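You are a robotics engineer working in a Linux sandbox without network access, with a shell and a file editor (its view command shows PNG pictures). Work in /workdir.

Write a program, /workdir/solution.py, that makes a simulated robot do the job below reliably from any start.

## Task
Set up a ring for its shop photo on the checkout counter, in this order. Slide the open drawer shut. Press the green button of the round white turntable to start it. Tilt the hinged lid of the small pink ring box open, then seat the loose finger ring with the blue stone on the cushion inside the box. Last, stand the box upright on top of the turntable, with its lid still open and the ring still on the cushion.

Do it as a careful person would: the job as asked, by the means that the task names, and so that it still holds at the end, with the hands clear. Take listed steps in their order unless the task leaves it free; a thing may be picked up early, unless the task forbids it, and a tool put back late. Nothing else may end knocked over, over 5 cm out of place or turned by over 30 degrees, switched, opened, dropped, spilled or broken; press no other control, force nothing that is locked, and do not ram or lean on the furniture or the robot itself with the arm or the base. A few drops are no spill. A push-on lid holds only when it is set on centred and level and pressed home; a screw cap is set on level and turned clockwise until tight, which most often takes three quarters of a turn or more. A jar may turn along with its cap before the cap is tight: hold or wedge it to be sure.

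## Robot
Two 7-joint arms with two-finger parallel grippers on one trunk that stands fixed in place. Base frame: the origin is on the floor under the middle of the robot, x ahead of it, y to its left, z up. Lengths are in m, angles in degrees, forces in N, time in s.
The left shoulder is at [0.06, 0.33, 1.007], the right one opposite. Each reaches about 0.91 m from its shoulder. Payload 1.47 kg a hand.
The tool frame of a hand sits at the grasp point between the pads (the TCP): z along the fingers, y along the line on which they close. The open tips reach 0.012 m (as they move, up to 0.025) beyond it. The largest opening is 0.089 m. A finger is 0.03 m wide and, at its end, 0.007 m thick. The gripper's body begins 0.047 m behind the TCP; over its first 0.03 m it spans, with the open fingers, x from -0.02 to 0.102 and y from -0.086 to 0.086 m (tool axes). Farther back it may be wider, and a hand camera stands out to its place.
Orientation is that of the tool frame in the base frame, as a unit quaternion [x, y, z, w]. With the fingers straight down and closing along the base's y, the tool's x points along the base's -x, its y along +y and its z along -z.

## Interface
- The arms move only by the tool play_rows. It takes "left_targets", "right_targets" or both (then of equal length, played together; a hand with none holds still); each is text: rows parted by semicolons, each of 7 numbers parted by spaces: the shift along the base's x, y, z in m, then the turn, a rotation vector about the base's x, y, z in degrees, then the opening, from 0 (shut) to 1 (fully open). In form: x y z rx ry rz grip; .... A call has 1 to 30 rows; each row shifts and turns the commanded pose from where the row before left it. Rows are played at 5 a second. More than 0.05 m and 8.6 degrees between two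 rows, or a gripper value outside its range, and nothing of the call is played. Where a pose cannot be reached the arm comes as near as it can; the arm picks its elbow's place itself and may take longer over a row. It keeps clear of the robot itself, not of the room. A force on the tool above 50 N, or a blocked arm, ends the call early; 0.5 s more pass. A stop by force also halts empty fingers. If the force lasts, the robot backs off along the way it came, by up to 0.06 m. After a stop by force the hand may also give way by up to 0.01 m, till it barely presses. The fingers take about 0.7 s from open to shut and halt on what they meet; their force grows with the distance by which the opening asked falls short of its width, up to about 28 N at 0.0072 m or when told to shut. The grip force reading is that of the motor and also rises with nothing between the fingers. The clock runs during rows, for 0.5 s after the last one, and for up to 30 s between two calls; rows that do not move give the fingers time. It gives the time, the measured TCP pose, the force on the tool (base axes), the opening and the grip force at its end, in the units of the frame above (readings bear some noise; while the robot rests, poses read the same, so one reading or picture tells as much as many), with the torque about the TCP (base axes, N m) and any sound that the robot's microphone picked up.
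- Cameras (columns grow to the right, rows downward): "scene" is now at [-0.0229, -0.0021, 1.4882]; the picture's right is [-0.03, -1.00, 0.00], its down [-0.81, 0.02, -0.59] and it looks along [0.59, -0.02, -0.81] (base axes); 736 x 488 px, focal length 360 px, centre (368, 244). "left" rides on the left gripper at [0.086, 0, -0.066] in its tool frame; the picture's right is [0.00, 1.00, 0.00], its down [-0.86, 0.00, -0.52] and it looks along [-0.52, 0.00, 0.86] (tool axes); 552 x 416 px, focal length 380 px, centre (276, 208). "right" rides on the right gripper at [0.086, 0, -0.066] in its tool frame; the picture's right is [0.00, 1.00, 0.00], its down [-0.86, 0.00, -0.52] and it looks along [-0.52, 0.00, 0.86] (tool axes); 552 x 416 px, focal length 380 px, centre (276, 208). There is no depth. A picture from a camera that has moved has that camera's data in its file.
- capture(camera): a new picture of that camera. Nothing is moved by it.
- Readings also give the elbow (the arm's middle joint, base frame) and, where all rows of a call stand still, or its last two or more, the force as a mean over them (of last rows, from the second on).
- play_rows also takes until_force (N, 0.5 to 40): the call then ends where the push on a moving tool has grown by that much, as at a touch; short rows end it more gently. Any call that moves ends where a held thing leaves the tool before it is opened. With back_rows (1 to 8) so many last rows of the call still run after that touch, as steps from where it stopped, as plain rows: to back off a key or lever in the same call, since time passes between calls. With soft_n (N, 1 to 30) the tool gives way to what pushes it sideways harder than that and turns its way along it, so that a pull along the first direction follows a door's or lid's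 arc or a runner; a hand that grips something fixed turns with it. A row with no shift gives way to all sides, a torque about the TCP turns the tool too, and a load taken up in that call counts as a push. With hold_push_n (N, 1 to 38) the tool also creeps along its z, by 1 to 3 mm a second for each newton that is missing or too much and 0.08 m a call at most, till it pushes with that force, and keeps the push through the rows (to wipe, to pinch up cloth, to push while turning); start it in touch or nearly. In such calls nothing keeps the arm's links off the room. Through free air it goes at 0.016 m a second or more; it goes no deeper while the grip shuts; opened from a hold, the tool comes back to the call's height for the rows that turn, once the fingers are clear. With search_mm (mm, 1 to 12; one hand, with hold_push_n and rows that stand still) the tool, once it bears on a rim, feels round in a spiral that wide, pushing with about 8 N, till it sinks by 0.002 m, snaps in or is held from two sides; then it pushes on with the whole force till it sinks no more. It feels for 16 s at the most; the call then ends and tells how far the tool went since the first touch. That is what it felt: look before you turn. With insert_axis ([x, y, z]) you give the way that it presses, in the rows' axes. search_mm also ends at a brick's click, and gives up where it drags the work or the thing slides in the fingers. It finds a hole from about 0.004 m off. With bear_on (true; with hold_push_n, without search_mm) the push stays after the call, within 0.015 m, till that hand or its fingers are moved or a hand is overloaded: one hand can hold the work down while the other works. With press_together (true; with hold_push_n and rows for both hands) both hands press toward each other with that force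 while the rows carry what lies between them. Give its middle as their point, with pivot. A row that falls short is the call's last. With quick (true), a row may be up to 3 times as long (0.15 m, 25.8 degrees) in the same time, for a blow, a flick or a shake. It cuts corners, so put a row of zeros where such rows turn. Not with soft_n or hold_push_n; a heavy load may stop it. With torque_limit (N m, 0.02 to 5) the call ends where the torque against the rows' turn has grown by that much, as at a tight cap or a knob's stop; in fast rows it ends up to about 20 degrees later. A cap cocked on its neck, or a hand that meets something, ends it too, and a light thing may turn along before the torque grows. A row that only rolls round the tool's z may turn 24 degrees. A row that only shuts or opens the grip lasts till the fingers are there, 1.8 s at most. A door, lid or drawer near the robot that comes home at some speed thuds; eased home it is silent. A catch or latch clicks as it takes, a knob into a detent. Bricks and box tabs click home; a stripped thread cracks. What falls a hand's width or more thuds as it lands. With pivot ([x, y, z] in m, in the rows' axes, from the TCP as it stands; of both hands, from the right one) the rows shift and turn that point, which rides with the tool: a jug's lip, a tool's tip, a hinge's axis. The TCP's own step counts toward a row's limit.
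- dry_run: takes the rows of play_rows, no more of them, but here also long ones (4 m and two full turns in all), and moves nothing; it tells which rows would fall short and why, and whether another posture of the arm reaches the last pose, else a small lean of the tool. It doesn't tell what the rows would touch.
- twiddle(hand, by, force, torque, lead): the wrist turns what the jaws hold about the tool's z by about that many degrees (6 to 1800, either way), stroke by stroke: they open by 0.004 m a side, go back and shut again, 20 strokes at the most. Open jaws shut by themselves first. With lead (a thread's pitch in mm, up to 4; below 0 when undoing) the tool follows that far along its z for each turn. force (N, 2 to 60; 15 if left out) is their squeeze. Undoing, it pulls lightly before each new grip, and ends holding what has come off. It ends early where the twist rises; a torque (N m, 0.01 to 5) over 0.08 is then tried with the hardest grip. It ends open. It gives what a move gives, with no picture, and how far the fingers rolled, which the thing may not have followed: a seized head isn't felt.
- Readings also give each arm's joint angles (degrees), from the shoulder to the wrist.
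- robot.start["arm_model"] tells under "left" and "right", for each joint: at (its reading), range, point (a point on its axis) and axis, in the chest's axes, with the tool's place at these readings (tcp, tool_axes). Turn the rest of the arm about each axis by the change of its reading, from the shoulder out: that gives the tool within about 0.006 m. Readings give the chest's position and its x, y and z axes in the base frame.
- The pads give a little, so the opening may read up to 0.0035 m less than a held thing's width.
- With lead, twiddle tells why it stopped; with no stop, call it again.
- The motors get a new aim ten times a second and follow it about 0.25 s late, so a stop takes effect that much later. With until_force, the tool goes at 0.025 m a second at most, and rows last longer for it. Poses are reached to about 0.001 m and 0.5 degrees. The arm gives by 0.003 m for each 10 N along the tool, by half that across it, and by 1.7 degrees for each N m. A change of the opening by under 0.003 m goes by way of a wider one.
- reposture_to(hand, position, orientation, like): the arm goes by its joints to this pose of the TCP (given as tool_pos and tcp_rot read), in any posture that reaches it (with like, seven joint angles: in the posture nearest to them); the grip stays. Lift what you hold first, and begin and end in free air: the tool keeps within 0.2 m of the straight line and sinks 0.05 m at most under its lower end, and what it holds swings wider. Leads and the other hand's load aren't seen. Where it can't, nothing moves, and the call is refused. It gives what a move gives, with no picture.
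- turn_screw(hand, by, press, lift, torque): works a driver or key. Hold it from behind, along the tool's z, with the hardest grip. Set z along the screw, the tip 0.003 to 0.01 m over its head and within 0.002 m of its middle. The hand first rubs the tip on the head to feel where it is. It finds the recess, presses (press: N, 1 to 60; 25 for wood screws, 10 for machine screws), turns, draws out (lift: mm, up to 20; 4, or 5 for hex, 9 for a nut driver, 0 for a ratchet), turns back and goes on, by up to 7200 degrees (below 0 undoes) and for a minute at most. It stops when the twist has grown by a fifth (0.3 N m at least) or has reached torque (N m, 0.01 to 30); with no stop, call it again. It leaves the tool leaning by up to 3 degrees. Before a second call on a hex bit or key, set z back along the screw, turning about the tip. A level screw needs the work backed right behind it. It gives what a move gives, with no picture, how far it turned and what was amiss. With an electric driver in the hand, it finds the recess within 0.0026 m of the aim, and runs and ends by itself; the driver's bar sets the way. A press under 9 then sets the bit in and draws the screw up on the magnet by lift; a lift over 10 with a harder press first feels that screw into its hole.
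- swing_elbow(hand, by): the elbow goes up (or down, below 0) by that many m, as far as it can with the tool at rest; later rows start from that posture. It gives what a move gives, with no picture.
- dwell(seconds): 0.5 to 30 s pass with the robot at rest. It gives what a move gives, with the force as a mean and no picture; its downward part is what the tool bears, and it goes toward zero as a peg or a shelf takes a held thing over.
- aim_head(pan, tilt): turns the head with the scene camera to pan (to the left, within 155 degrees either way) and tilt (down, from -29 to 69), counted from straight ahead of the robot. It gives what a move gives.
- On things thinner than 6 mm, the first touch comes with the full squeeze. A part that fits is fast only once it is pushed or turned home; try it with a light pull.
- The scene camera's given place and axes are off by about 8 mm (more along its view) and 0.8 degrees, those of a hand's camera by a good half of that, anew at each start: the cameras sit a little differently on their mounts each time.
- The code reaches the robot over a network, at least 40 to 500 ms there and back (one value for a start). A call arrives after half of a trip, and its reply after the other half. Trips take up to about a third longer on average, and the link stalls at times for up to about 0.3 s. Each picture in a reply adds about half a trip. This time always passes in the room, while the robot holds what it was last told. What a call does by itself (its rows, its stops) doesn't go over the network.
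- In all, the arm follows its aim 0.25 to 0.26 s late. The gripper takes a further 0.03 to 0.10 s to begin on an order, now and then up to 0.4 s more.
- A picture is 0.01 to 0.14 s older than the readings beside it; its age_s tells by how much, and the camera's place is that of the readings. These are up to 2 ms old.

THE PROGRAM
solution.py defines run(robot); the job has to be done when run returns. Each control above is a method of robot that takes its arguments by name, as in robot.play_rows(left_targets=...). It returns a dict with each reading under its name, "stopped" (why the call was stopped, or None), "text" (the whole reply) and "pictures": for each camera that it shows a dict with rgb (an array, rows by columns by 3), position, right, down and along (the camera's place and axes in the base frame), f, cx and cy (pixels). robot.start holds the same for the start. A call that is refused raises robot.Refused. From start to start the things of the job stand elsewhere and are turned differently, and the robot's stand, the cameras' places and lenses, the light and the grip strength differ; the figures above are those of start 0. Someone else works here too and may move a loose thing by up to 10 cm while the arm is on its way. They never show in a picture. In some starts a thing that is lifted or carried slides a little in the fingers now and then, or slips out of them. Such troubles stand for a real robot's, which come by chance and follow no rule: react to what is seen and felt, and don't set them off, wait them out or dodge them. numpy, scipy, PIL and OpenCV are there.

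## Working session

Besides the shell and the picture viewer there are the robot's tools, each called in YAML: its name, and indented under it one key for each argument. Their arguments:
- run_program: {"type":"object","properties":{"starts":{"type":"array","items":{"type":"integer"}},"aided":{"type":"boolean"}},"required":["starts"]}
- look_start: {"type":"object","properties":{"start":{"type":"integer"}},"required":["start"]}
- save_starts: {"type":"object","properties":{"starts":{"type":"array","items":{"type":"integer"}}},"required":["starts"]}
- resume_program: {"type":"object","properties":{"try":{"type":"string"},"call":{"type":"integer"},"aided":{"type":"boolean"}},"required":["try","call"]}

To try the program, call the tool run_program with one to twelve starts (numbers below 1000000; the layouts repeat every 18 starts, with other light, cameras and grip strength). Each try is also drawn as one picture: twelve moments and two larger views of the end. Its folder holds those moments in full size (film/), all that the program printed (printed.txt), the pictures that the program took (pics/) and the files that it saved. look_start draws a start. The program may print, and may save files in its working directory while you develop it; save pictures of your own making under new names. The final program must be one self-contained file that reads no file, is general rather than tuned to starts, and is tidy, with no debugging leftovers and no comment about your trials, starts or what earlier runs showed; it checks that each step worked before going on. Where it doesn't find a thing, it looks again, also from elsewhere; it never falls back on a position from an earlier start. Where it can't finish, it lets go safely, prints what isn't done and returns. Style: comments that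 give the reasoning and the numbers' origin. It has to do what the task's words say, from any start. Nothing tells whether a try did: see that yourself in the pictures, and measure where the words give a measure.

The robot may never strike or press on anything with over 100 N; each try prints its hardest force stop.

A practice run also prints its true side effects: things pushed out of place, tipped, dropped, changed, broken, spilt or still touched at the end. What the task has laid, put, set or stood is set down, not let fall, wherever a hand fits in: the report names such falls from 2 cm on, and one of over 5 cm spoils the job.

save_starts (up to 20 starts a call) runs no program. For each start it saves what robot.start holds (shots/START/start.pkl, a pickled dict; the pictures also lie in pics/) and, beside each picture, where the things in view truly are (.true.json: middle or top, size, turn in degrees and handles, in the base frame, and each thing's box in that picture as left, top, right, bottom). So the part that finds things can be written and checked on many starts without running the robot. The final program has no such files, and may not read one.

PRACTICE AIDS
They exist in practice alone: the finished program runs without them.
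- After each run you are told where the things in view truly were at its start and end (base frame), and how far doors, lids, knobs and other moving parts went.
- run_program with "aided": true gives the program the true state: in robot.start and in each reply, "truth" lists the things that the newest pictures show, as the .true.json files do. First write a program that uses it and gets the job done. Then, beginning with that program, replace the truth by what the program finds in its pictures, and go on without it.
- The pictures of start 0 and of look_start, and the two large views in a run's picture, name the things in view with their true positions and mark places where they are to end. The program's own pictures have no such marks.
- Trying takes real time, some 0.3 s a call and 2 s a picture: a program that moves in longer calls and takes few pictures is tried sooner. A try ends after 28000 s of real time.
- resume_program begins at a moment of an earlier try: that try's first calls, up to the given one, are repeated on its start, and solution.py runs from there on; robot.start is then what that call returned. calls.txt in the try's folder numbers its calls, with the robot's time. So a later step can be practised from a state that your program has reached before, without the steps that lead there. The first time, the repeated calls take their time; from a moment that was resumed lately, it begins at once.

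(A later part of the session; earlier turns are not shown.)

```bash
cd /workdir && timeout 560 python dev/trace.py runs/023_start2* | awk '/^runs/ || $2+0>75 || $3+0>75' | grep -v 'h0.33' | cut -c1-100
```

```text
runs/023_start220
  c 34    87s h0.24 dn1.00 box 0.384 0.045 f23 lid25
  c 47   114s h0.23 dn1.00 box 0.420 0.061 f32 lid24 ring 0.416 -0.064
  c 57   134s h0.13 dn0.87
  c 65   149s h0.23 dn1.00 box 0.422 0.065 f31 lid75 ring 0.417 -0.064
  c 81   182s h0.23 dn1.00 box 0.428 0.068 f30 lid100 ring 0.416 -0.064
  c 83   186s h0.30 dn1.00 box 0.428 0.069 f28 lid97 ring 0.416 -0.060
  c 85   192s h0.19 dn0.85
  c 92   207s h0.19 dn0.86
  c 98   219s h0.24 dn1.00 box 0.428 0.068 f30 lid101
runs/023_start221
  c 44   102s h0.23 dn1.00 box 0.463 0.080 f30 lid28 ring 0.465 -0.050
  c 54   120s h0.13 dn0.87
  c 60   130s h0.23 dn1.00 box 0.464 0.081 f30 lid29 ring 0.465 -0.050
  c 73   162s h0.23 dn1.00 box 0.464 0.079 f30 lid27 ring 0.466 -0.050
  c 83   180s h0.13 dn0.87
  c 91   193s h0.23 dn1.00 box 0.469 0.081 f30 lid77 ring 0.466 -0.050
  c107   221s h0.23 dn1.00 box 0.475 0.084 f30 lid103 ring 0.465 -0.050
  c109   225s h0.30 dn1.00 box 0.474 0.088 f27 lid98 ring 0.465 -0.044
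  c111   230s h0.19 dn0.86
  c118   243s h0.19 dn0.86
  c124   253s h0.23 dn1.00 box 0.475 0.084 f30 lid103
runs/023_start222
  c 32    84s h0.23 dn1.00 box 0.466 0.014 f-40 lid0
  c 44   113s h0.23 dn1.00 box 0.430 0.015 f32 lid0
  c 54   134s h0.13 dn0.86
  c 61   147s h0.24 dn1.00 box 0.430 0.015 f32 lid0
  c 74   182s h0.24 dn1.00 box 0.429 0.017 f32 lid0
  c 84   202s h0.13 dn0.87
  c 92   216s h0.23 dn1.00 box 0.436 0.021 f32 lid52
  c108   249s h0.23 dn1.00 box 0.440 0.025 f32 lid92
  c111   255s h0.30 dn1.00
  c113   260s h0.30 dn1.00 ring 0.743 -0.094
  c115   264s h0.30 dn1.00 ring 0.747 -0.096
  c117   269s h0.21 dn0.98
  c125   288s h0.20 dn0.95
  c131   299s h0.24 dn1.00 box 0.441 0.026 f32 lid92
runs/023_start223
  c 34    85s h0.23 dn1.00 box 0.455 -0.083 f80 lid0 ring 0.375 -0.067
  c 46   112s h0.23 dn1.00 box 0.430 0.033 f33 lid0 ring 0.374 -0.065
  c 56   132s h0.13 dn0.87
  c 64   147s h0.23 dn1.00 box 0.436 0.036 f33 lid61 ring 0.374 -0.066
  c 81   179s h0.24 dn1.00 box 0.443 0.041 f33 lid95 ring 0.374 -0.066
  c 83   184s h0.30 dn1.00 box 0.442 0.041 f33 lid96 ring 0.374 -0.066
  c 85   189s h0.19 dn0.86
  c 92   203s h0.19 dn0.86
  c 98   215s h0.23 dn1.00 box 0.443 0.041 f33 lid95
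runs/023_start224
  c 32    88s h0.23 dn1.00
  c 44   118s h0.23 dn1.00
  c 54   139s h0.13 dn0.86
  c 60   152s h0.23 dn1.00
  c 73   188s h0.24 dn1.00
  c 83   210s h0.13 dn0.87
  c 91   225s h0.23 dn1.00 box 0.423 0.131 f32 lid40
  c107   260s h0.23 dn1.00 box 0.430 0.133 f31 lid88
  c109   265s h0.30 dn1.00 ring 0.385 -0.167
  c111   272s h0.19 dn0.85
  c118   288s h0.19 dn0.85
  c125   304s h0.24 dn1.00 box 0.430 0.133 f31 lid87
runs/023_start225
  c 32    78s h0.24 dn1.00 box 0.381 0.153 f113 lid0 ring 0.410 0.041
  c 45   111s h0.24 dn1.00 box 0.433 -0.072 f28 lid0 ring 0.411 0.034
  c 55   129s h0.13 dn0.87
  c 61   141s h0.23 dn1.00 box 0.434 -0.071 f29 lid0 ring 0.411 0.035
  c 73   171s h0.23 dn1.00 box 0.432 -0.081 f29 lid0 ring 0.412 0.034
  c 83   190s h0.13 dn0.87
  c 91   203s h0.24 dn1.00 box 0.439 -0.077 f29 lid53 ring 0.412 0.034
  c108   234s h0.23 dn1.00 box 0.445 -0.075 f28 lid92 ring 0.411 0.034
  c110   238s h0.30 dn1.00 ring 0.411 0.038
  c112   242s h0.19 dn0.86
  c119   256s h0.19 dn0.86
  c125   267s h0.23 dn1.00 box 0.445 -0.075 f28 lid92
runs/023_start226
  c 33    78s h0.24 dn1.00 box 0.474 0.055 f26 lid13
  c 41    94s h0.23 dn1.00 box 0.562 0.030 f25 lid0
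  c 43    97s h0.24 dn1.00 box 0.563 0.031 f26 lid12
  c 55   121s h0.24 dn1.00 box 0.476 0.031 f30 lid0 ring 0.509 -0.148
  c 65   139s h0.13 dn0.87
  c 73   152s h0.24 dn1.00 box 0.485 0.035 f30 lid66 ring 0.509 -0.148
  c 89   180s h0.23 dn1.00 box 0.490 0.037 f29 lid96
  c 91   184s h0.30 dn1.00 ring 0.509 -0.146
  c 93   190s h0.19 dn0.86
  c100   204s h0.18 dn0.86
  c107   216s h0.24 dn1.00 box 0.490 0.037 f29 lid96
runs/023_start227
  c 33    88s h0.24 dn1.00 box 0.565 -0.133 f20 lid18 ring 0.634 -0.105
  c 45   119s h0.23 dn1.00 box 0.564 -0.021 f26 lid18 ring 0.635 -0.107
  c 55   140s h0.13 dn0.90
  c 62   154s h0.23 dn1.00 box 0.565 -0.021 f27 lid18 ring 0.634 -0.106
  c 75   190s h0.23 dn1.00 box 0.564 -0.021 f26 lid19 ring 0.634 -0.106
  c 85   210s h0.13 dn0.90
  c 93   226s h0.24 dn1.00 box 0.569 -0.018 f26 lid70 ring 0.635 -0.106
  c108   257s h0.23 dn1.00 box 0.574 -0.015 f26 lid97 ring 0.635 -0.106
  c110   262s h0.30 dn1.00 box 0.573 -0.015 f25 lid93 ring 0.634 -0.105
  c112   267s h0.19 dn0.86
  c119   282s h0.19 dn0.86
  c125   295s h0.23 dn1.00 box 0.574 -0.016 f25 lid97
runs/023_start228
  c 35    77s h0.24 dn1.00 ring 0.529 0.055
  c 47   102s h0.24 dn1.00
  c 64   131s h0.23 dn1.00 box 0.516 0.174 f32 lid39
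  c 80   159s h0.24 dn1.00 box 0.522 0.177 f33 lid88
  c 82   163s h0.30 dn1.00 box 0.523 0.174 f37 lid89 ring 0.529 0.060
  c 84   167s h0.19 dn0.86
  c 91   180s h0.19 dn0.86
  c 97   191s h0.23 dn1.00 box 0.522 0.177 f33 lid88
runs/023_start229
  c 33    77s h0.24 dn1.00 box 0.495 0.128 f-57 lid21
  c 45   104s h0.23 dn1.00 box 0.464 0.084 f29 lid24
  c 55   122s h0.12 dn0.87
  c 61   133s h0.23 dn1.00 box 0.467 0.084 f29 lid24
  c 73   164s h0.24 dn1.00 box 0.465 0.086 f30 lid23
  c 83   182s h0.13 dn0.86
  c 92   196s h0.24 dn1.00 box 0.470 0.085 f32 lid72
  c108   225s h0.23 dn1.00 box 0.475 0.088 f32 lid100
  c110   229s h0.30 dn1.00 ring 0.611 -0.125
  c112   236s h0.19 dn0.86
  c120   251s h0.19 dn0.86
  c127   263s h0.23 dn1.00 box 0.475 0.088 f32 lid101
runs/023_start230
  c 32    85s h0.24 dn1.00
  c 44   111s h0.24 dn1.00
  c 59   143s h0.24 dn1.00
  c 72   179s h0.24 dn1.00
  c 82   199s h0.13 dn0.87
  c 90   214s h0.23 dn1.00
  c106   247s h0.23 dn1.00
  c109   253s h0.30 dn1.00 box 0.423 0.110 f121 lid81 ring 0.549 -0.097
  c111   259s h0.19 dn0.86
  c119   276s h0.19 dn0.86
  c125   290s h0.24 dn1.00 ring 0.435 0.101
runs/023_start231
  c 35    85s h0.23 dn1.00 box 0.583 -0.032 f33 lid0
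  c 47   114s h0.23 dn1.00 box 0.510 0.054 f33 lid0 ring 0.452 -0.045
  c 57   133s h0.14 dn0.91
  c 65   146s h0.24 dn1.00 box 0.519 0.059 f33 lid60 ring 0.451 -0.046
  c 81   177s h0.23 dn1.00 box 0.525 0.063 f34 lid95
  c 83   181s h0.30 dn1.00 box 0.524 0.064 f34 lid96 ring 0.450 -0.045
  c 85   186s h0.19 dn0.86
  c 92   200s h0.19 dn0.85
  c 98   211s h0.23 dn1.00 box 0.525 0.063 f34 lid95
```

run_program:
  starts: [900016,900017,900018,900019,900020,900021,54007,72011,180013,360005,450009,630014]

```text
start 900016: the program ran to its end; ended at 356 s after 162 calls; force stops 0; side effects: none; picture: runs/024_start900016/film.png
truly, at the start (base frame, m): earring cards drawer middle [0.462, 0.047, 0.739], slid to 0.12 (shut 0.0, open 0.338); photo turntable button middle [0.617, 0.05, 0.88], slid to -0.0 (shut 0.0, open 0.002); pink ring box lid middle [0.575, 0.098, 0.895], turned to -0.0 degrees (shut 0.0, open 95.0); blue solitaire ring middle [0.492, 0.041, 0.863], turned -146.0 degrees; pink ring box cushion top [0.575, 0.098, 0.882], turned 12.0 degrees; ring box middle [0.575, 0.098, 0.871], turned 12.0 degrees; photo turntable top [0.72, 0.05, 0.91], turned -90.0 degrees; earring sleeve middle [0.46, -0.23, 0.862], turned -90.0 degrees; rubber stamp middle [0.49, 0.25, 0.899], turned -90.0 degrees; bag sealer arm middle [0.675, -0.23, 0.996], turned to 24.0 degrees (shut 24.0, open -1.0); earring sleeve middle [0.46, -0.33, 0.862], turned -90.0 degrees; four-bead earring card middle [0.42, -0.046, 0.742], turned -90.0 degrees; triangle earring card middle [0.35, -0.046, 0.742], turned -90.0 degrees; three-bead earring card middle [0.42, -0.108, 0.742], turned -90.0 degrees; oval drop earring card middle [0.35, -0.108, 0.742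], turned -90.0 degrees; blank gift card middle [0.49, 0.39, 0.86], turned -90.0 degrees
truly, at the end (base frame, m): earring cards drawer middle [0.582, 0.047, 0.739], slid to -0.0 (shut 0.0, open 0.338); photo turntable button middle [0.618, 0.05, 0.88], slid to -0.0 (shut 0.0, open 0.002); pink ring box lid middle [0.755, 0.03, 0.959], turned to 90.8 degrees (shut 0.0, open 95.0); blue solitaire ring middle [0.719, 0.046, 0.935], turned -75.0 degrees; pink ring box cushion top [0.722, 0.049, 0.932], turned -119.0 degrees; ring box middle [0.722, 0.049, 0.921], turned -119.0 degrees; photo turntable top [0.72, 0.05, 0.91], turned -58.0 degrees; earring sleeve middle [0.46, -0.33, 0.862], turned -90.0 degrees; blank gift card middle [0.49, 0.39, 0.86], turned -90.0 degrees; kraft gift bag middle [0.56, 0.57, 0.924]; earring sleeve middle [0.46, -0.23, 0.862], turned -90.0 degrees; card reader cancel key middle [0.426, -0.704, 0.885], slid to -0.0 (shut 0.0, open 0.002); rubber stamp middle [0.49, 0.25, 0.899], turned -90.0 degrees; card reader five key middle [0.459, -0.72, 0.891], slid to -0.0 (shut 0.0, open 0.002); card reader enter key middle [0.426, -0.737, 0.885], slid to -0.0 (shut 0.0, open 0.002)
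truly, parts that move: earring cards drawer slides from 0 (shut) to 338 (open) mm: 120 at the start, -0 to 120 on the way, -0 at the end; photo turntable button slides from 0 (shut) to 2 (open) mm: -0 at the start, -0 to 1.6 on the way, -0 at the end; pink ring box lid turns from 0 (shut) to 95 (open) degrees: -0 at the start, -0 to 95 on the way, 90.8 at the end; bag sealer arm turns from 24 (shut) to -1 (open) degrees: 24 at the start, 24 to 24 on the way, 24 at the end; card reader cancel key slides from 0 (shut) to 2 (open) mm: -0 at the start, -0 to -0 on the way, -0 at the end; card reader five key slides from 0 (shut) to 2 (open) mm: -0 at the start, -0 to -0 on the way, -0 at the end; card reader enter key slides from 0 (shut) to 2 (open) mm: -0 at the start, -0 to -0 on the way, -0 at the end; photo turntable plate turns from 0 (shut) to 360 (open) degrees: -0 at the start, -0 to 11324.8 on the way, 11324.8 at the end
Done: the open box stands on the turning turntable with the ring on its cushion.

start 900017: the program ran to its end; ended at 278 s after 114 calls; force stops 0; side effects: none; picture: runs/024_start900017/film.png
truly, at the start (base frame, m): earring cards drawer middle [0.512, -0.003, 0.739], slid to 0.12 (shut 0.0, open 0.338); photo turntable button middle [0.667, 0.0, 0.88], slid to -0.0 (shut 0.0, open 0.002); pink ring box lid middle [0.526, 0.1, 0.895], turned to -0.0 degrees (shut 0.0, open 95.0); blue solitaire ring middle [0.496, -0.155, 0.863], turned 65.0 degrees; pink ring box cushion top [0.526, 0.1, 0.882], turned -165.0 degrees; ring box middle [0.526, 0.1, 0.871], turned -165.0 degrees; photo turntable top [0.77, 0.0, 0.91], turned -90.0 degrees; rubber stamp middle [0.54, 0.2, 0.899], turned -90.0 degrees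; earring sleeve middle [0.51, -0.28, 0.862], turned -90.0 degrees; blank gift card middle [0.54, 0.34, 0.86], turned -90.0 degrees; ink pad middle [0.67, 0.2, 0.868], turned -90.0 degrees; stud earring card middle [0.4, 0.152, 0.742], turned -90.0 degrees; two-bead earring card middle [0.4, 0.214, 0.742], turned -90.0 degrees; flower earring card middle [0.4, 0.09, 0.742], turned -90.0 degrees; earring sleeve middle [0.51, -0.38, 0.862], turned -90.0 degrees; kite earring card middle [0.47, 0.152, 0.742], turned -90.0 degrees
truly, at the end (base frame, m): earring cards drawer middle [0.632, -0.003, 0.739], slid to -0.0 (shut 0.0, open 0.338); photo turntable button middle [0.668, 0.0, 0.88], slid to -0.0 (shut 0.0, open 0.002); pink ring box lid middle [0.735, 0.015, 0.959], turned to 91.9 degrees (shut 0.0, open 95.0); ring box middle [0.771, 0.0, 0.921], turned 68.0 degrees; earring sleeve middle [0.51, -0.38, 0.862], turned -90.0 degrees; earring sleeve middle [0.51, -0.28, 0.862], turned -90.0 degrees; kraft gift bag middle [0.61, 0.52, 0.924]; blank gift card middle [0.54, 0.34, 0.86], turned -90.0 degrees
truly, parts that move: earring cards drawer slides from 0 (shut) to 338 (open) mm: 120 at the start, -0 to 120 on the way, -0 at the end; photo turntable button slides from 0 (shut) to 2 (open) mm: -0 at the start, -0 to 0.9 on the way, -0 at the end; pink ring box lid turns from 0 (shut) to 95 (open) degrees: -0 at the start, -0 to 95 on the way, 91.9 at the end; photo turntable plate turns from 0 (shut) to 360 (open) degrees: -0 at the start, -0 to 8759.8 on the way, 8759.8 at the end
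Done: the open box stands on the turning turntable with the ring on its cushion.

start 900018: the program ran to its end; ended at 325 s after 141 calls; force stops 0; side effects: none; picture: runs/024_start900018/film.png
truly, at the start (base frame, m): earring cards drawer middle [0.512, 0.047, 0.739], slid to 0.12 (shut 0.0, open 0.338); photo turntable button middle [0.667, 0.05, 0.88], slid to -0.0 (shut 0.0, open 0.002); pink ring box lid middle [0.483, 0.045, 0.895], turned to -0.0 degrees (shut 0.0, open 95.0); blue solitaire ring middle [0.67, -0.126, 0.863], turned -50.0 degrees; pink ring box cushion top [0.483, 0.045, 0.882], turned -147.0 degrees; ring box middle [0.483, 0.045, 0.871], turned -147.0 degrees; photo turntable top [0.77, 0.05, 0.91], turned -90.0 degrees; earring sleeve middle [0.51, -0.23, 0.862], turned -90.0 degrees; rubber stamp middle [0.54, 0.25, 0.899], turned -90.0 degrees; earring sleeve middle [0.51, -0.33, 0.862], turned -90.0 degrees; oval drop earring card middle [0.4, -0.108, 0.742], turned -90.0 degrees; stud earring card middle [0.4, -0.17, 0.742], turned -90.0 degrees; triangle earring card middle [0.4, -0.046, 0.742], turned -90.0 degrees; three-bead earring card middle [0.47, -0.108, 0.742], turned -90.0 degrees; oval drop earring card middle [0.47, -0.17, 0.742], turned -90.0 degrees; four-bead earring card middle [0.47, -0.046, 0.742], turned -90.0 degrees
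truly, at the end (base frame, m): earring cards drawer middle [0.632, 0.047, 0.739], slid to -0.0 (shut 0.0, open 0.338); photo turntable button middle [0.668, 0.05, 0.88], slid to -0.0 (shut 0.0, open 0.002); pink ring box lid middle [0.8, 0.077, 0.959], turned to 91.3 degrees (shut 0.0, open 95.0); blue solitaire ring middle [0.776, 0.046, 0.935], turned 106.0 degrees; pink ring box cushion top [0.777, 0.047, 0.932], turned -37.0 degrees; ring box middle [0.777, 0.047, 0.921], turned -37.0 degrees; photo turntable top [0.771, 0.05, 0.91], turned 97.0 degrees; earring sleeve middle [0.51, -0.33, 0.862], turned -90.0 degrees; blank gift card middle [0.54, 0.39, 0.86], turned -90.0 degrees; kraft gift bag middle [0.61, 0.57, 0.924]; earring sleeve middle [0.51, -0.23, 0.862], turned -90.0 degrees; card reader cancel key middle [0.476, -0.704, 0.885], slid to -0.0 (shut 0.0, open 0.002)
truly, parts that move: earring cards drawer slides from 0 (shut) to 338 (open) mm: 120 at the start, -0 to 120 on the way, -0 at the end; photo turntable button slides from 0 (shut) to 2 (open) mm: -0 at the start, -0 to 0.7 on the way, -0 at the end; pink ring box lid turns from 0 (shut) to 95 (open) degrees: -0 at the start, -0 to 95 on the way, 91.3 at the end; card reader cancel key slides from 0 (shut) to 2 (open) mm: -0 at the start, -0 to -0 on the way, -0 at the end; photo turntable plate turns from 0 (shut) to 360 (open) degrees: -0 at the start, -0 to 11095.8 on the way, 11095.8 at the end; bag sealer arm turns from 24 (shut) to -1 (open) degrees: 24 at the start, 24 to 24 on the way, 24 at the end
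Done: the open box stands on the turning turntable with the ring on its cushion.

start 900019: the program ran to its end; ended at 258 s after 113 calls; force stops 0; side effects: none; picture: runs/024_start900019/film.png
truly, at the start (base frame, m): earring cards drawer middle [0.412, 0.097, 0.739], slid to 0.12 (shut 0.0, open 0.338); photo turntable button middle [0.567, 0.1, 0.88], slid to -0.0 (shut 0.0, open 0.002); pink ring box lid middle [0.357, 0.138, 0.895], turned to -0.0 degrees (shut 0.0, open 95.0); blue solitaire ring middle [0.607, -0.082, 0.863], turned 94.0 degrees; pink ring box cushion top [0.357, 0.138, 0.882], turned 103.0 degrees; ring box middle [0.357, 0.138, 0.871], turned 103.0 degrees; photo turntable top [0.67, 0.1, 0.91], turned -90.0 degrees; rubber stamp middle [0.44, 0.3, 0.899], turned -90.0 degrees; earring sleeve middle [0.41, -0.18, 0.862], turned -90.0 degrees; bag sealer arm middle [0.625, -0.18, 0.996], turned to 24.0 degrees (shut 24.0, open -1.0); ink pad middle [0.57, 0.3, 0.868], turned -90.0 degrees; blank gift card middle [0.44, 0.44, 0.86], turned -90.0 degrees; earring sleeve middle [0.41, -0.28, 0.862], turned -90.0 degrees; kite earring card middle [0.37, 0.252, 0.742], turned -90.0 degrees; three-bead earring card middle [0.37, 0.314, 0.742], turned -90.0 degrees; bag sealer middle [0.65, -0.164, 0.907], turned -90.0 degrees
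truly, at the end (base frame, m): earring cards drawer middle [0.532, 0.097, 0.739], slid to -0.0 (shut 0.0, open 0.338); pink ring box lid middle [0.709, 0.112, 0.959], turned to 91.1 degrees (shut 0.0, open 95.0); pink ring box cushion top [0.673, 0.1, 0.932], turned -71.0 degrees; ring box middle [0.673, 0.1, 0.921], turned -71.0 degrees; photo turntable top [0.672, 0.1, 0.91], turned -8.0 degrees; blank gift card middle [0.44, 0.44, 0.86], turned -90.0 degrees; earring sleeve middle [0.41, -0.28, 0.862], turned -90.0 degrees; kraft gift bag middle [0.51, 0.62, 0.924]; card reader cancel key middle [0.376, -0.654, 0.885], slid to -0.0 (shut 0.0, open 0.002); rubber stamp middle [0.44, 0.3, 0.899], turned -90.0 degrees; card reader five key middle [0.409, -0.67, 0.891], slid to -0.0 (shut 0.0, open 0.002); card reader enter key middle [0.376, -0.687, 0.885], slid to -0.0 (shut 0.0, open 0.002); earring sleeve middle [0.41, -0.18, 0.862], turned -90.0 degrees; card reader middle [0.45, -0.67, 0.886], turned -90.0 degrees; candle lid middle [0.42, -0.78, 0.94], turned -90.0 degrees
truly, parts that move: earring cards drawer slides from 0 (shut) to 338 (open) mm: 120 at the start, -0 to 120 on the way, -0 at the end; photo turntable button slides from 0 (shut) to 2 (open) mm: -0 at the start, -0 to 1.3 on the way, -0 at the end; pink ring box lid turns from 0 (shut) to 95 (open) degrees: -0 at the start, -0 to 95 on the way, 91.1 at the end; bag sealer arm turns from 24 (shut) to -1 (open) degrees: 24 at the start, 24 to 24 on the way, 24 at the end; card reader cancel key slides from 0 (shut) to 2 (open) mm: -0 at the start, -0 to -0 on the way, -0 at the end; card reader five key slides from 0 (shut) to 2 (open) mm: -0 at the start, -0 to -0 on the way, -0 at the end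; card reader enter key slides from 0 (shut) to 2 (open) mm: -0 at the start, -0 to -0 on the way, -0 at the end; photo turntable plate turns from 0 (shut) to 360 (open) degrees: -0 at the start, -0 to 8122.6 on the way, 8122.6 at the end
Done: the open box stands on the turning turntable with the ring on its cushion.

start 900020: the program ran to its end; ended at 229 s after 112 calls; force stops 0; side effects: none; picture: runs/024_start900020/film.png
truly, at the start (base frame, m): earring cards drawer middle [0.412, 0.047, 0.739], slid to 0.12 (shut 0.0, open 0.338); photo turntable button middle [0.567, 0.05, 0.88], slid to -0.0 (shut 0.0, open 0.002); pink ring box lid middle [0.432, -0.016, 0.895], turned to -0.0 degrees (shut 0.0, open 95.0); blue solitaire ring middle [0.728, -0.097, 0.863], turned -29.0 degrees; pink ring box cushion top [0.432, -0.016, 0.882], turned 91.0 degrees; ring box middle [0.432, -0.016, 0.871], turned 91.0 degrees; photo turntable top [0.67, 0.05, 0.91], turned -90.0 degrees; rubber stamp middle [0.44, 0.25, 0.899], turned -90.0 degrees; earring sleeve middle [0.41, -0.23, 0.862], turned -90.0 degrees; bag sealer arm middle [0.625, -0.23, 0.996], turned to 24.0 degrees (shut 24.0, open -1.0); earring sleeve middle [0.41, -0.33, 0.862], turned -90.0 degrees; ink pad middle [0.57, 0.25, 0.868], turned -90.0 degrees; blank gift card middle [0.44, 0.39, 0.86], turned -90.0 degrees; bag sealer middle [0.65, -0.214, 0.907], turned -90.0 degrees; kite earring card middle [0.37, 0.202, 0.742], turned -90.0 degrees; stud earring card middle [0.3, 0.202, 0.742], turned -90.0 degrees
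truly, at the end (base frame, m): earring cards drawer middle [0.532, 0.047, 0.739], slid to -0.0 (shut 0.0, open 0.338); photo turntable button middle [0.568, 0.05, 0.88], slid to -0.0 (shut 0.0, open 0.002); pink ring box lid middle [0.679, 0.01, 0.959], turned to 91.2 degrees (shut 0.0, open 95.0); pink ring box cushion top [0.672, 0.048, 0.932], turned -169.0 degrees; ring box middle [0.672, 0.048, 0.921], turned -169.0 degrees; photo turntable top [0.671, 0.05, 0.91], turned 118.0 degrees; earring sleeve middle [0.41, -0.33, 0.862], turned -90.0 degrees; kraft gift bag middle [0.51, 0.57, 0.924]; blank gift card middle [0.44, 0.39, 0.86], turned -90.0 degrees; earring sleeve middle [0.41, -0.23, 0.862], turned -90.0 degrees; card reader cancel key middle [0.376, -0.704, 0.885], slid to -0.0 (shut 0.0, open 0.002); rubber stamp middle [0.44, 0.25, 0.899], turned -90.0 degrees; card reader five key middle [0.409, -0.72, 0.891], slid to -0.0 (shut 0.0, open 0.002); card reader enter key middle [0.376, -0.737, 0.885], slid to -0.0 (shut 0.0, open 0.002); bag sealer arm middle [0.625, -0.23, 0.996], turned to 24.0 degrees (shut 24.0, open -1.0)
truly, parts that move: earring cards drawer slides from 0 (shut) to 338 (open) mm: 120 at the start, -0 to 120 on the way, -0 at the end; photo turntable button slides from 0 (shut) to 2 (open) mm: -0 at the start, -0 to 1.4 on the way, -0 at the end; pink ring box lid turns from 0 (shut) to 95 (open) degrees: -0 at the start, -0 to 95 on the way, 91.2 at the end; bag sealer arm turns from 24 (shut) to -1 (open) degrees: 24 at the start, 24 to 24 on the way, 24 at the end; card reader cancel key slides from 0 (shut) to 2 (open) mm: -0 at the start, -0 to -0 on the way, -0 at the end; card reader five key slides from 0 (shut) to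 2 (open) mm: -0 at the start, -0 to -0 on the way, -0 at the end; photo turntable plate turns from 0 (shut) to 360 (open) degrees: -0 at the start, -0 to 7197.9 on the way, 7197.9 at the end; card reader enter key slides from 0 (shut) to 2 (open) mm: -0 at the start, -0 to -0 on the way, -0 at the end
Done: the open box stands on the turning turntable with the ring on its cushion.

start 900021: the program ran to its end; ended at 235 s after 110 calls; force stops 0; side effects: none; picture: runs/024_start900021/film.png
truly, at the start (base frame, m): earring cards drawer middle [0.462, 0.047, 0.739], slid to 0.12 (shut 0.0, open 0.338); photo turntable button middle [0.617, 0.05, 0.88], slid to -0.0 (shut 0.0, open 0.002); pink ring box lid middle [0.493, -0.121, 0.895], turned to -0.0 degrees (shut 0.0, open 95.0); blue solitaire ring middle [0.527, 0.152, 0.863], turned -51.0 degrees; pink ring box cushion top [0.493, -0.121, 0.882], turned 119.0 degrees; ring box middle [0.493, -0.121, 0.871], turned 119.0 degrees; photo turntable top [0.72, 0.05, 0.91], turned -90.0 degrees; rubber stamp middle [0.49, 0.25, 0.899], turned -90.0 degrees; earring sleeve middle [0.46, -0.23, 0.862], turned -90.0 degrees; earring sleeve middle [0.46, -0.33, 0.862], turned -90.0 degrees; bag sealer arm middle [0.675, -0.23, 0.996], turned to 24.0 degrees (shut 24.0, open -1.0); ink pad middle [0.62, 0.25, 0.868], turned -90.0 degrees; blank gift card middle [0.49, 0.39, 0.86], turned -90.0 degrees; flower earring card middle [0.35, 0.14, 0.742], turned -90.0 degrees; stud earring card middle [0.35, 0.202, 0.742], turned -90.0 degrees; star earring card middle [0.42, 0.14, 0.742], turned -90.0 degrees
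truly, at the end (base frame, m): earring cards drawer middle [0.582, 0.047, 0.739], slid to -0.0 (shut 0.0, open 0.338); photo turntable button middle [0.618, 0.05, 0.88], slid to -0.0 (shut 0.0, open 0.002); pink ring box lid middle [0.76, 0.05, 0.959], turned to 91.1 degrees (shut 0.0, open 95.0); blue solitaire ring middle [0.725, 0.054, 0.935], turned 125.0 degrees; pink ring box cushion top [0.722, 0.052, 0.932], turned -93.0 degrees; ring box middle [0.722, 0.052, 0.921], turned -93.0 degrees; photo turntable top [0.721, 0.05, 0.91], turned -30.0 degrees; earring sleeve middle [0.46, -0.33, 0.862], turned -90.0 degrees; blank gift card middle [0.49, 0.39, 0.86], turned -90.0 degrees; kraft gift bag middle [0.56, 0.57, 0.924]; earring sleeve middle [0.46, -0.23, 0.862], turned -90.0 degrees; card reader cancel key middle [0.426, -0.704, 0.885], slid to -0.0 (shut 0.0, open 0.002); rubber stamp middle [0.49, 0.25, 0.899], turned -90.0 degrees; card reader five key middle [0.459, -0.72, 0.891], slid to -0.0 (shut 0.0, open 0.002); card reader enter key middle [0.426, -0.737, 0.885], slid to -0.0 (shut 0.0, open 0.002)
truly, parts that move: earring cards drawer slides from 0 (shut) to 338 (open) mm: 120 at the start, -0 to 120 on the way, -0 at the end; photo turntable button slides from 0 (shut) to 2 (open) mm: -0 at the start, -0 to 1.4 on the way, -0 at the end; pink ring box lid turns from 0 (shut) to 95 (open) degrees: -0 at the start, -0 to 95 on the way, 91.1 at the end; bag sealer arm turns from 24 (shut) to -1 (open) degrees: 24 at the start, 24 to 24 on the way, 24 at the end; card reader cancel key slides from 0 (shut) to 2 (open) mm: -0 at the start, -0 to -0 on the way, -0 at the end; card reader five key slides from 0 (shut) to 2 (open) mm: -0 at the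 start, -0 to -0 on the way, -0 at the end; card reader enter key slides from 0 (shut) to 2 (open) mm: -0 at the start, -0 to -0 on the way, -0 at the end; photo turntable plate turns from 0 (shut) to 360 (open) degrees: -0 at the start, -0 to 7394.4 on the way, 7394.4 at the end
Done: the open box stands on the turning turntable with the ring on its cushion.

start 54007: the program ran to its end; ended at 237 s after 111 calls; force stops 0; side effects: none; picture: runs/024_start54007/film.png
truly, at the start (base frame, m): earring cards drawer middle [0.412, 0.047, 0.739], slid to 0.12 (shut 0.0, open 0.338); photo turntable button middle [0.567, 0.05, 0.88], slid to -0.0 (shut 0.0, open 0.002); pink ring box lid middle [0.452, -0.086, 0.895], turned to -0.0 degrees (shut 0.0, open 95.0); blue solitaire ring middle [0.373, -0.069, 0.863], turned 81.0 degrees; pink ring box cushion top [0.452, -0.086, 0.882], turned 169.0 degrees; ring box middle [0.452, -0.086, 0.871], turned 169.0 degrees; photo turntable top [0.67, 0.05, 0.91], turned -90.0 degrees; rubber stamp middle [0.44, 0.25, 0.899], turned -90.0 degrees; earring sleeve middle [0.41, -0.23, 0.862], turned -90.0 degrees; bag sealer arm middle [0.625, -0.23, 0.996], turned to 24.0 degrees (shut 24.0, open -1.0); earring sleeve middle [0.41, -0.33, 0.862], turned -90.0 degrees; ink pad middle [0.57, 0.25, 0.868], turned -90.0 degrees; blank gift card middle [0.44, 0.39, 0.86], turned -90.0 degrees; bag sealer middle [0.65, -0.214, 0.907], turned -90.0 degrees; photo turntable plate middle [0.67, 0.05, 0.906], turned to -0.0 degrees (shut 0.0, open 360.0); star earring card middle [0.37, 0.14, 0.742], turned -90.0 degrees
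truly, at the end (base frame, m): earring cards drawer middle [0.532, 0.047, 0.739], slid to -0.0 (shut 0.0, open 0.338); photo turntable button middle [0.568, 0.05, 0.88], slid to -0.0 (shut 0.0, open 0.002); pink ring box lid middle [0.707, 0.038, 0.959], turned to 90.8 degrees (shut 0.0, open 95.0); blue solitaire ring middle [0.668, 0.048, 0.935], turned -127.0 degrees; pink ring box cushion top [0.67, 0.046, 0.932], turned -102.0 degrees; ring box middle [0.67, 0.046, 0.921], turned -102.0 degrees; photo turntable top [0.67, 0.05, 0.91], turned 30.0 degrees; earring sleeve middle [0.41, -0.33, 0.862], turned -90.0 degrees; kraft gift bag middle [0.51, 0.57, 0.924]; blank gift card middle [0.44, 0.39, 0.86], turned -90.0 degrees; earring sleeve middle [0.41, -0.23, 0.862], turned -90.0 degrees; card reader cancel key middle [0.376, -0.704, 0.885], slid to -0.0 (shut 0.0, open 0.002); rubber stamp middle [0.44, 0.25, 0.899], turned -90.0 degrees; card reader five key middle [0.409, -0.72, 0.891], slid to -0.0 (shut 0.0, open 0.002); card reader enter key middle [0.376, -0.737, 0.885], slid to -0.0 (shut 0.0, open 0.002); bag sealer arm middle [0.625, -0.23, 0.996], turned to 24.0 degrees (shut 24.0, open -1.0)
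truly, parts that move: earring cards drawer slides from 0 (shut) to 338 (open) mm: 120 at the start, -0 to 120 on the way, -0 at the end; photo turntable button slides from 0 (shut) to 2 (open) mm: -0 at the start, -0 to 1.4 on the way, -0 at the end; pink ring box lid turns from 0 (shut) to 95 (open) degrees: -0 at the start, -0 to 95 on the way, 90.8 at the end; bag sealer arm turns from 24 (shut) to -1 (open) degrees: 24 at the start, 24 to 24 on the way, 24 at the end; photo turntable plate turns from 0 (shut) to 360 (open) degrees: -0 at the start, -0 to 7455.3 on the way, 7455.3 at the end; card reader cancel key slides from 0 (shut) to 2 (open) mm: -0 at the start, -0 to -0 on the way, -0 at the end; card reader five key slides from 0 (shut) to 2 (open) mm: -0 at the start, -0 to -0 on the way, -0 at the end; card reader enter key slides from 0 (shut) to 2 (open) mm: -0 at the start, -0 to -0 on the way, -0 at the end
Done: the open box stands on the turning turntable with the ring on its cushion.

start 72011: the program ran to its end; ended at 299 s after 144 calls; force stops 0; side effects: none; picture: runs/024_start72011/film.png
truly, at the start (base frame, m): earring cards drawer middle [0.562, 0.047, 0.739], slid to 0.12 (shut 0.0, open 0.338); photo turntable button middle [0.717, 0.05, 0.88], slid to -0.0 (shut 0.0, open 0.002); pink ring box lid middle [0.565, -0.131, 0.895], turned to -0.0 degrees (shut 0.0, open 95.0); blue solitaire ring middle [0.638, -0.103, 0.863], turned 82.0 degrees; pink ring box cushion top [0.565, -0.131, 0.882], turned -70.0 degrees; ring box middle [0.565, -0.131, 0.871], turned -70.0 degrees; photo turntable top [0.82, 0.05, 0.91], turned -90.0 degrees; rubber stamp middle [0.59, 0.25, 0.899], turned -90.0 degrees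; earring sleeve middle [0.56, -0.23, 0.862], turned -90.0 degrees; kite earring card middle [0.45, 0.078, 0.742], turned -90.0 degrees; flower earring card middle [0.45, 0.14, 0.742], turned -90.0 degrees; earring sleeve middle [0.56, -0.33, 0.862], turned -90.0 degrees; oval drop earring card middle [0.45, 0.016, 0.742], turned -90.0 degrees; stud earring card middle [0.45, 0.202, 0.742], turned -90.0 degrees; two-bead earring card middle [0.52, 0.078, 0.742], turned -90.0 degrees; star earring card middle [0.52, 0.14, 0.742], turned -90.0 degrees
truly, at the end (base frame, m): earring cards drawer middle [0.682, 0.047, 0.739], slid to -0.0 (shut 0.0, open 0.338); photo turntable button middle [0.718, 0.05, 0.88], slid to -0.0 (shut 0.0, open 0.002); pink ring box lid middle [0.86, 0.051, 0.959], turned to 91.6 degrees (shut 0.0, open 95.0); blue solitaire ring middle [0.819, 0.049, 0.935], turned -108.0 degrees; pink ring box cushion top [0.822, 0.048, 0.932], turned -86.0 degrees; ring box middle [0.822, 0.048, 0.921], turned -86.0 degrees; photo turntable top [0.821, 0.05, 0.91], turned -100.0 degrees; earring sleeve middle [0.56, -0.33, 0.862], turned -90.0 degrees
truly, parts that move: earring cards drawer slides from 0 (shut) to 338 (open) mm: 120 at the start, -0 to 120 on the way, -0 at the end; photo turntable button slides from 0 (shut) to 2 (open) mm: -0 at the start, -0 to 1.3 on the way, -0 at the end; pink ring box lid turns from 0 (shut) to 95 (open) degrees: -0 at the start, -0 to 95 on the way, 91.6 at the end; photo turntable plate turns from 0 (shut) to 360 (open) degrees: -0 at the start, -0 to 10193.8 on the way, 10193.8 at the end
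Done: the open box stands on the turning turntable with the ring on its cushion.

start 180013: the program ran to its end; ended at 324 s after 140 calls; force stops 0; side effects: none; picture: runs/024_start180013/film.png
truly, at the start (base frame, m): earring cards drawer middle [0.462, 0.047, 0.739], slid to 0.12 (shut 0.0, open 0.338); photo turntable button middle [0.617, 0.05, 0.88], slid to -0.0 (shut 0.0, open 0.002); pink ring box lid middle [0.494, 0.127, 0.895], turned to -0.0 degrees (shut 0.0, open 95.0); blue solitaire ring middle [0.608, -0.129, 0.863], turned -84.0 degrees; pink ring box cushion top [0.494, 0.127, 0.882], turned -147.0 degrees; ring box middle [0.494, 0.127, 0.871], turned -147.0 degrees; photo turntable top [0.72, 0.05, 0.91], turned -90.0 degrees; rubber stamp middle [0.49, 0.25, 0.899], turned -90.0 degrees; earring sleeve middle [0.46, -0.23, 0.862], turned -90.0 degrees; bag sealer arm middle [0.675, -0.23, 0.996], turned to 24.0 degrees (shut 24.0, open -1.0); earring sleeve middle [0.46, -0.33, 0.862], turned -90.0 degrees; blank gift card middle [0.49, 0.39, 0.86], turned -90.0 degrees; triangle earring card middle [0.35, -0.046, 0.742], turned -90.0 degrees; oval drop earring card middle [0.35, -0.108, 0.742], turned -90.0 degrees; four-bead earring card middle [0.42, -0.046, 0.742], turned -90.0 degrees; three-bead earring card middle [0.42, -0.108, 0.742], turned -90.0 degrees
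truly, at the end (base frame, m): earring cards drawer middle [0.582, 0.047, 0.739], slid to -0.0 (shut 0.0, open 0.338); photo turntable button middle [0.617, 0.05, 0.88], slid to -0.0 (shut 0.0, open 0.002); pink ring box lid middle [0.762, 0.052, 0.959], turned to 90.0 degrees (shut 0.0, open 95.0); blue solitaire ring middle [0.718, 0.047, 0.935], turned -19.0 degrees; pink ring box cushion top [0.724, 0.048, 0.932], turned -84.0 degrees; ring box middle [0.724, 0.048, 0.921], turned -84.0 degrees; photo turntable top [0.72, 0.05, 0.91], turned -131.0 degrees; earring sleeve middle [0.46, -0.33, 0.862], turned -90.0 degrees; blank gift card middle [0.49, 0.39, 0.86], turned -90.0 degrees; kraft gift bag middle [0.56, 0.57, 0.924]; earring sleeve middle [0.46, -0.23, 0.862], turned -90.0 degrees; card reader cancel key middle [0.426, -0.704, 0.885], slid to -0.0 (shut 0.0, open 0.002); rubber stamp middle [0.49, 0.25, 0.899], turned -90.0 degrees; card reader five key middle [0.459, -0.72, 0.891], slid to -0.0 (shut 0.0, open 0.002); card reader enter key middle [0.426, -0.737, 0.885], slid to -0.0 (shut 0.0, open 0.002)
truly, parts that move: earring cards drawer slides from 0 (shut) to 338 (open) mm: 120 at the start, -0 to 120 on the way, -0 at the end; photo turntable button slides from 0 (shut) to 2 (open) mm: -0 at the start, -0 to 1.7 on the way, -0 at the end; pink ring box lid turns from 0 (shut) to 95 (open) degrees: -0 at the start, -0 to 95 on the way, 90 at the end; bag sealer arm turns from 24 (shut) to -1 (open) degrees: 24 at the start, 24 to 24 on the way, 24 at the end; card reader cancel key slides from 0 (shut) to 2 (open) mm: -0 at the start, -0 to -0 on the way, -0 at the end; card reader five key slides from 0 (shut) to 2 (open) mm: -0 at the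 start, -0 to -0 on the way, -0 at the end; card reader enter key slides from 0 (shut) to 2 (open) mm: -0 at the start, -0 to -0 on the way, -0 at the end; photo turntable plate turns from 0 (shut) to 360 (open) degrees: -0 at the start, -0 to 11240.1 on the way, 11240.1 at the end
Done: the open box stands on the turning turntable with the ring on its cushion.

start 360005: the program ran to its end; ended at 292 s after 139 calls; force stops 0; side effects: none; picture: runs/024_start360005/film.png
truly, at the start (base frame, m): earring cards drawer middle [0.462, 0.047, 0.739], slid to 0.12 (shut 0.0, open 0.338); photo turntable button middle [0.617, 0.05, 0.88], slid to -0.0 (shut 0.0, open 0.002); pink ring box lid middle [0.475, 0.1, 0.895], turned to -0.0 degrees (shut 0.0, open 95.0); blue solitaire ring middle [0.466, -0.044, 0.863], turned -64.0 degrees; pink ring box cushion top [0.475, 0.1, 0.882], turned -23.0 degrees; ring box middle [0.475, 0.1, 0.871], turned -23.0 degrees; photo turntable top [0.72, 0.05, 0.91], turned -90.0 degrees; rubber stamp middle [0.49, 0.25, 0.899], turned -90.0 degrees; blank gift card middle [0.49, 0.39, 0.86], turned -90.0 degrees; ink pad middle [0.62, 0.25, 0.868], turned -90.0 degrees; earring sleeve middle [0.46, -0.23, 0.862], turned -90.0 degrees; kite earring card middle [0.42, 0.202, 0.742], turned -90.0 degrees; three-bead earring card middle [0.42, 0.264, 0.742], turned -90.0 degrees; stud earring card middle [0.35, 0.202, 0.742], turned -90.0 degrees; two-bead earring card middle [0.35, 0.264, 0.742], turned -90.0 degrees; star earring card middle [0.42, 0.14, 0.742], turned -90.0 degrees
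truly, at the end (base frame, m): earring cards drawer middle [0.582, 0.047, 0.739], slid to -0.0 (shut 0.0, open 0.338); photo turntable button middle [0.618, 0.05, 0.88], slid to -0.0 (shut 0.0, open 0.002); pink ring box lid middle [0.733, 0.086, 0.959], turned to 91.3 degrees (shut 0.0, open 95.0); blue solitaire ring middle [0.72, 0.051, 0.935], turned 154.0 degrees; pink ring box cushion top [0.719, 0.049, 0.932], turned -20.0 degrees; ring box middle [0.719, 0.049, 0.921], turned -20.0 degrees; photo turntable top [0.72, 0.05, 0.91], turned -10.0 degrees; earring sleeve middle [0.46, -0.33, 0.862], turned -90.0 degrees; blank gift card middle [0.49, 0.39, 0.86], turned -90.0 degrees; kraft gift bag middle [0.56, 0.57, 0.924]; earring sleeve middle [0.46, -0.23, 0.862], turned -90.0 degrees; card reader cancel key middle [0.426, -0.704, 0.885], slid to -0.0 (shut 0.0, open 0.002); rubber stamp middle [0.49, 0.25, 0.899], turned -90.0 degrees; card reader five key middle [0.459, -0.72, 0.891], slid to -0.0 (shut 0.0, open 0.002); card reader enter key middle [0.426, -0.737, 0.885], slid to -0.0 (shut 0.0, open 0.002)
truly, parts that move: earring cards drawer slides from 0 (shut) to 338 (open) mm: 120 at the start, -0 to 120 on the way, -0 at the end; photo turntable button slides from 0 (shut) to 2 (open) mm: -0 at the start, -0 to 1.5 on the way, -0 at the end; pink ring box lid turns from 0 (shut) to 95 (open) degrees: -0 at the start, -0 to 95 on the way, 91.3 at the end; bag sealer arm turns from 24 (shut) to -1 (open) degrees: 24 at the start, 24 to 24 on the way, 24 at the end; card reader cancel key slides from 0 (shut) to 2 (open) mm: -0 at the start, -0 to -0 on the way, -0 at the end; card reader five key slides from 0 (shut) to 2 (open) mm: -0 at the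 start, -0 to -0 on the way, -0 at the end; card reader enter key slides from 0 (shut) to 2 (open) mm: -0 at the start, -0 to -0 on the way, -0 at the end; photo turntable plate turns from 0 (shut) to 360 (open) degrees: -0 at the start, -0 to 9934 on the way, 9934 at the end
Done: the open box stands on the turning turntable with the ring on its cushion.

start 450009: the program ran to its end; ended at 300 s after 142 calls; force stops 0; side effects: none; picture: runs/024_start450009/film.png
truly, at the start (base frame, m): earring cards drawer middle [0.412, -0.003, 0.739], slid to 0.12 (shut 0.0, open 0.338); photo turntable button middle [0.567, 0.0, 0.88], slid to -0.0 (shut 0.0, open 0.002); pink ring box lid middle [0.377, 0.152, 0.895], turned to -0.0 degrees (shut 0.0, open 95.0); blue solitaire ring middle [0.406, 0.04, 0.863], turned 174.0 degrees; pink ring box cushion top [0.377, 0.152, 0.882], turned 22.0 degrees; ring box middle [0.377, 0.152, 0.871], turned 22.0 degrees; photo turntable top [0.67, 0.0, 0.91], turned -90.0 degrees; rubber stamp middle [0.44, 0.2, 0.899], turned -90.0 degrees; blank gift card middle [0.44, 0.34, 0.86], turned -90.0 degrees; ink pad middle [0.57, 0.2, 0.868], turned -90.0 degrees; earring sleeve middle [0.41, -0.28, 0.862], turned -90.0 degrees; bag sealer arm middle [0.625, -0.28, 0.996], turned to 24.0 degrees (shut 24.0, open -1.0); kraft gift bag middle [0.51, 0.52, 0.924]; three-bead earring card middle [0.37, 0.214, 0.742], turned -90.0 degrees; two-bead earring card middle [0.3, 0.214, 0.742], turned -90.0 degrees; earring sleeve middle [0.41, -0.38, 0.862], turned -90.0 degrees
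truly, at the end (base frame, m): earring cards drawer middle [0.532, -0.003, 0.739], slid to -0.0 (shut 0.0, open 0.338); photo turntable button middle [0.568, 0.0, 0.88], slid to -0.0 (shut 0.0, open 0.002); pink ring box lid middle [0.681, -0.037, 0.959], turned to 90.3 degrees (shut 0.0, open 95.0); blue solitaire ring middle [0.667, 0.002, 0.935], turned -137.0 degrees; pink ring box cushion top [0.667, -0.001, 0.932], turned -159.0 degrees; ring box middle [0.667, -0.001, 0.921], turned -159.0 degrees; photo turntable top [0.67, 0.0, 0.91], turned -71.0 degrees; earring sleeve middle [0.41, -0.38, 0.862], turned -90.0 degrees; kraft gift bag middle [0.51, 0.52, 0.924]; earring sleeve middle [0.41, -0.28, 0.862], turned -90.0 degrees; blank gift card middle [0.44, 0.34, 0.86], turned -90.0 degrees; bag sealer arm middle [0.625, -0.28, 0.996], turned to 24.0 degrees (shut 24.0, open -1.0); wrapping tissue middle [0.47, 0.75, 0.86]; rubber stamp middle [0.44, 0.2, 0.899], turned -90.0 degrees; card reader cancel key middle [0.376, -0.754, 0.885], slid to -0.0 (shut 0.0, open 0.002)
truly, parts that move: earring cards drawer slides from 0 (shut) to 338 (open) mm: 120 at the start, -0 to 120 on the way, -0 at the end; photo turntable button slides from 0 (shut) to 2 (open) mm: -0 at the start, -0 to 1.5 on the way, -0 at the end; pink ring box lid turns from 0 (shut) to 95 (open) degrees: -0 at the start, -0 to 95 on the way, 90.3 at the end; bag sealer arm turns from 24 (shut) to -1 (open) degrees: 24 at the start, 24 to 24 on the way, 24 at the end; photo turntable plate turns from 0 (shut) to 360 (open) degrees: -0 at the start, -0 to 10245.2 on the way, 10245.2 at the end; card reader cancel key slides from 0 (shut) to 2 (open) mm: -0 at the start, -0 to -0 on the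 way, -0 at the end
Done: the open box stands on the turning turntable with the ring on its cushion.

start 630014: the program ran to its end; ended at 323 s after 140 calls; force stops 0; side effects: none; picture: runs/024_start630014/film.png
truly, at the start (base frame, m): earring cards drawer middle [0.412, 0.047, 0.739], slid to 0.12 (shut 0.0, open 0.338); photo turntable button middle [0.567, 0.05, 0.88], slid to -0.0 (shut 0.0, open 0.002); pink ring box lid middle [0.401, 0.096, 0.895], turned to -0.0 degrees (shut 0.0, open 95.0); blue solitaire ring middle [0.543, -0.089, 0.863], turned -161.0 degrees; pink ring box cushion top [0.401, 0.096, 0.882], turned -55.0 degrees; ring box middle [0.401, 0.096, 0.871], turned -55.0 degrees; photo turntable top [0.67, 0.05, 0.91], turned -90.0 degrees; rubber stamp middle [0.44, 0.25, 0.899], turned -90.0 degrees; earring sleeve middle [0.41, -0.23, 0.862], turned -90.0 degrees; bag sealer arm middle [0.625, -0.23, 0.996], turned to 24.0 degrees (shut 24.0, open -1.0); blank gift card middle [0.44, 0.39, 0.86], turned -90.0 degrees; ink pad middle [0.57, 0.25, 0.868], turned -90.0 degrees; earring sleeve middle [0.41, -0.33, 0.862], turned -90.0 degrees; bag sealer middle [0.65, -0.214, 0.907], turned -90.0 degrees; kraft gift bag middle [0.51, 0.57, 0.924]; three-bead earring card middle [0.37, -0.108, 0.742], turned -90.0 degrees
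truly, at the end (base frame, m): earring cards drawer middle [0.532, 0.047, 0.739], slid to -0.0 (shut 0.0, open 0.338); photo turntable button middle [0.568, 0.05, 0.88], slid to -0.0 (shut 0.0, open 0.002); pink ring box lid middle [0.65, 0.082, 0.959], turned to 91.2 degrees (shut 0.0, open 95.0); pink ring box cushion top [0.671, 0.05, 0.932], turned 33.0 degrees; ring box middle [0.671, 0.05, 0.921], turned 33.0 degrees; photo turntable top [0.67, 0.05, 0.91], turned 54.0 degrees; earring sleeve middle [0.41, -0.33, 0.862], turned -90.0 degrees; kraft gift bag middle [0.51, 0.57, 0.924]; blank gift card middle [0.44, 0.39, 0.86], turned -90.0 degrees; earring sleeve middle [0.41, -0.23, 0.862], turned -90.0 degrees; card reader cancel key middle [0.376, -0.704, 0.885], slid to -0.0 (shut 0.0, open 0.002); rubber stamp middle [0.44, 0.25, 0.899], turned -90.0 degrees; card reader five key middle [0.409, -0.72, 0.891], slid to -0.0 (shut 0.0, open 0.002); card reader enter key middle [0.376, -0.737, 0.885], slid to -0.0 (shut 0.0, open 0.002); bag sealer arm middle [0.625, -0.23, 0.996], turned to 24.0 degrees (shut 24.0, open -1.0)
truly, parts that move: earring cards drawer slides from 0 (shut) to 338 (open) mm: 120 at the start, -0 to 120 on the way, -0 at the end; photo turntable button slides from 0 (shut) to 2 (open) mm: -0 at the start, -0 to 1.4 on the way, -0 at the end; pink ring box lid turns from 0 (shut) to 95 (open) degrees: -0 at the start, -0 to 95 on the way, 91.2 at the end; bag sealer arm turns from 24 (shut) to -1 (open) degrees: 24 at the start, 24 to 24 on the way, 24 at the end; photo turntable plate turns from 0 (shut) to 360 (open) degrees: -0 at the start, -0 to 11069.4 on the way, 11069.4 at the end; card reader cancel key slides from 0 (shut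) to 2 (open) mm: -0 at the start, -0 to -0 on the way, -0 at the end; card reader five key slides from 0 (shut) to 2 (open) mm: -0 at the start, -0 to -0 on the way, -0 at the end; card reader enter key slides from 0 (shut) to 2 (open) mm: -0 at the start, -0 to -0 on the way, -0 at the end
Done: the open box stands on the turning turntable with the ring on its cushion.
```

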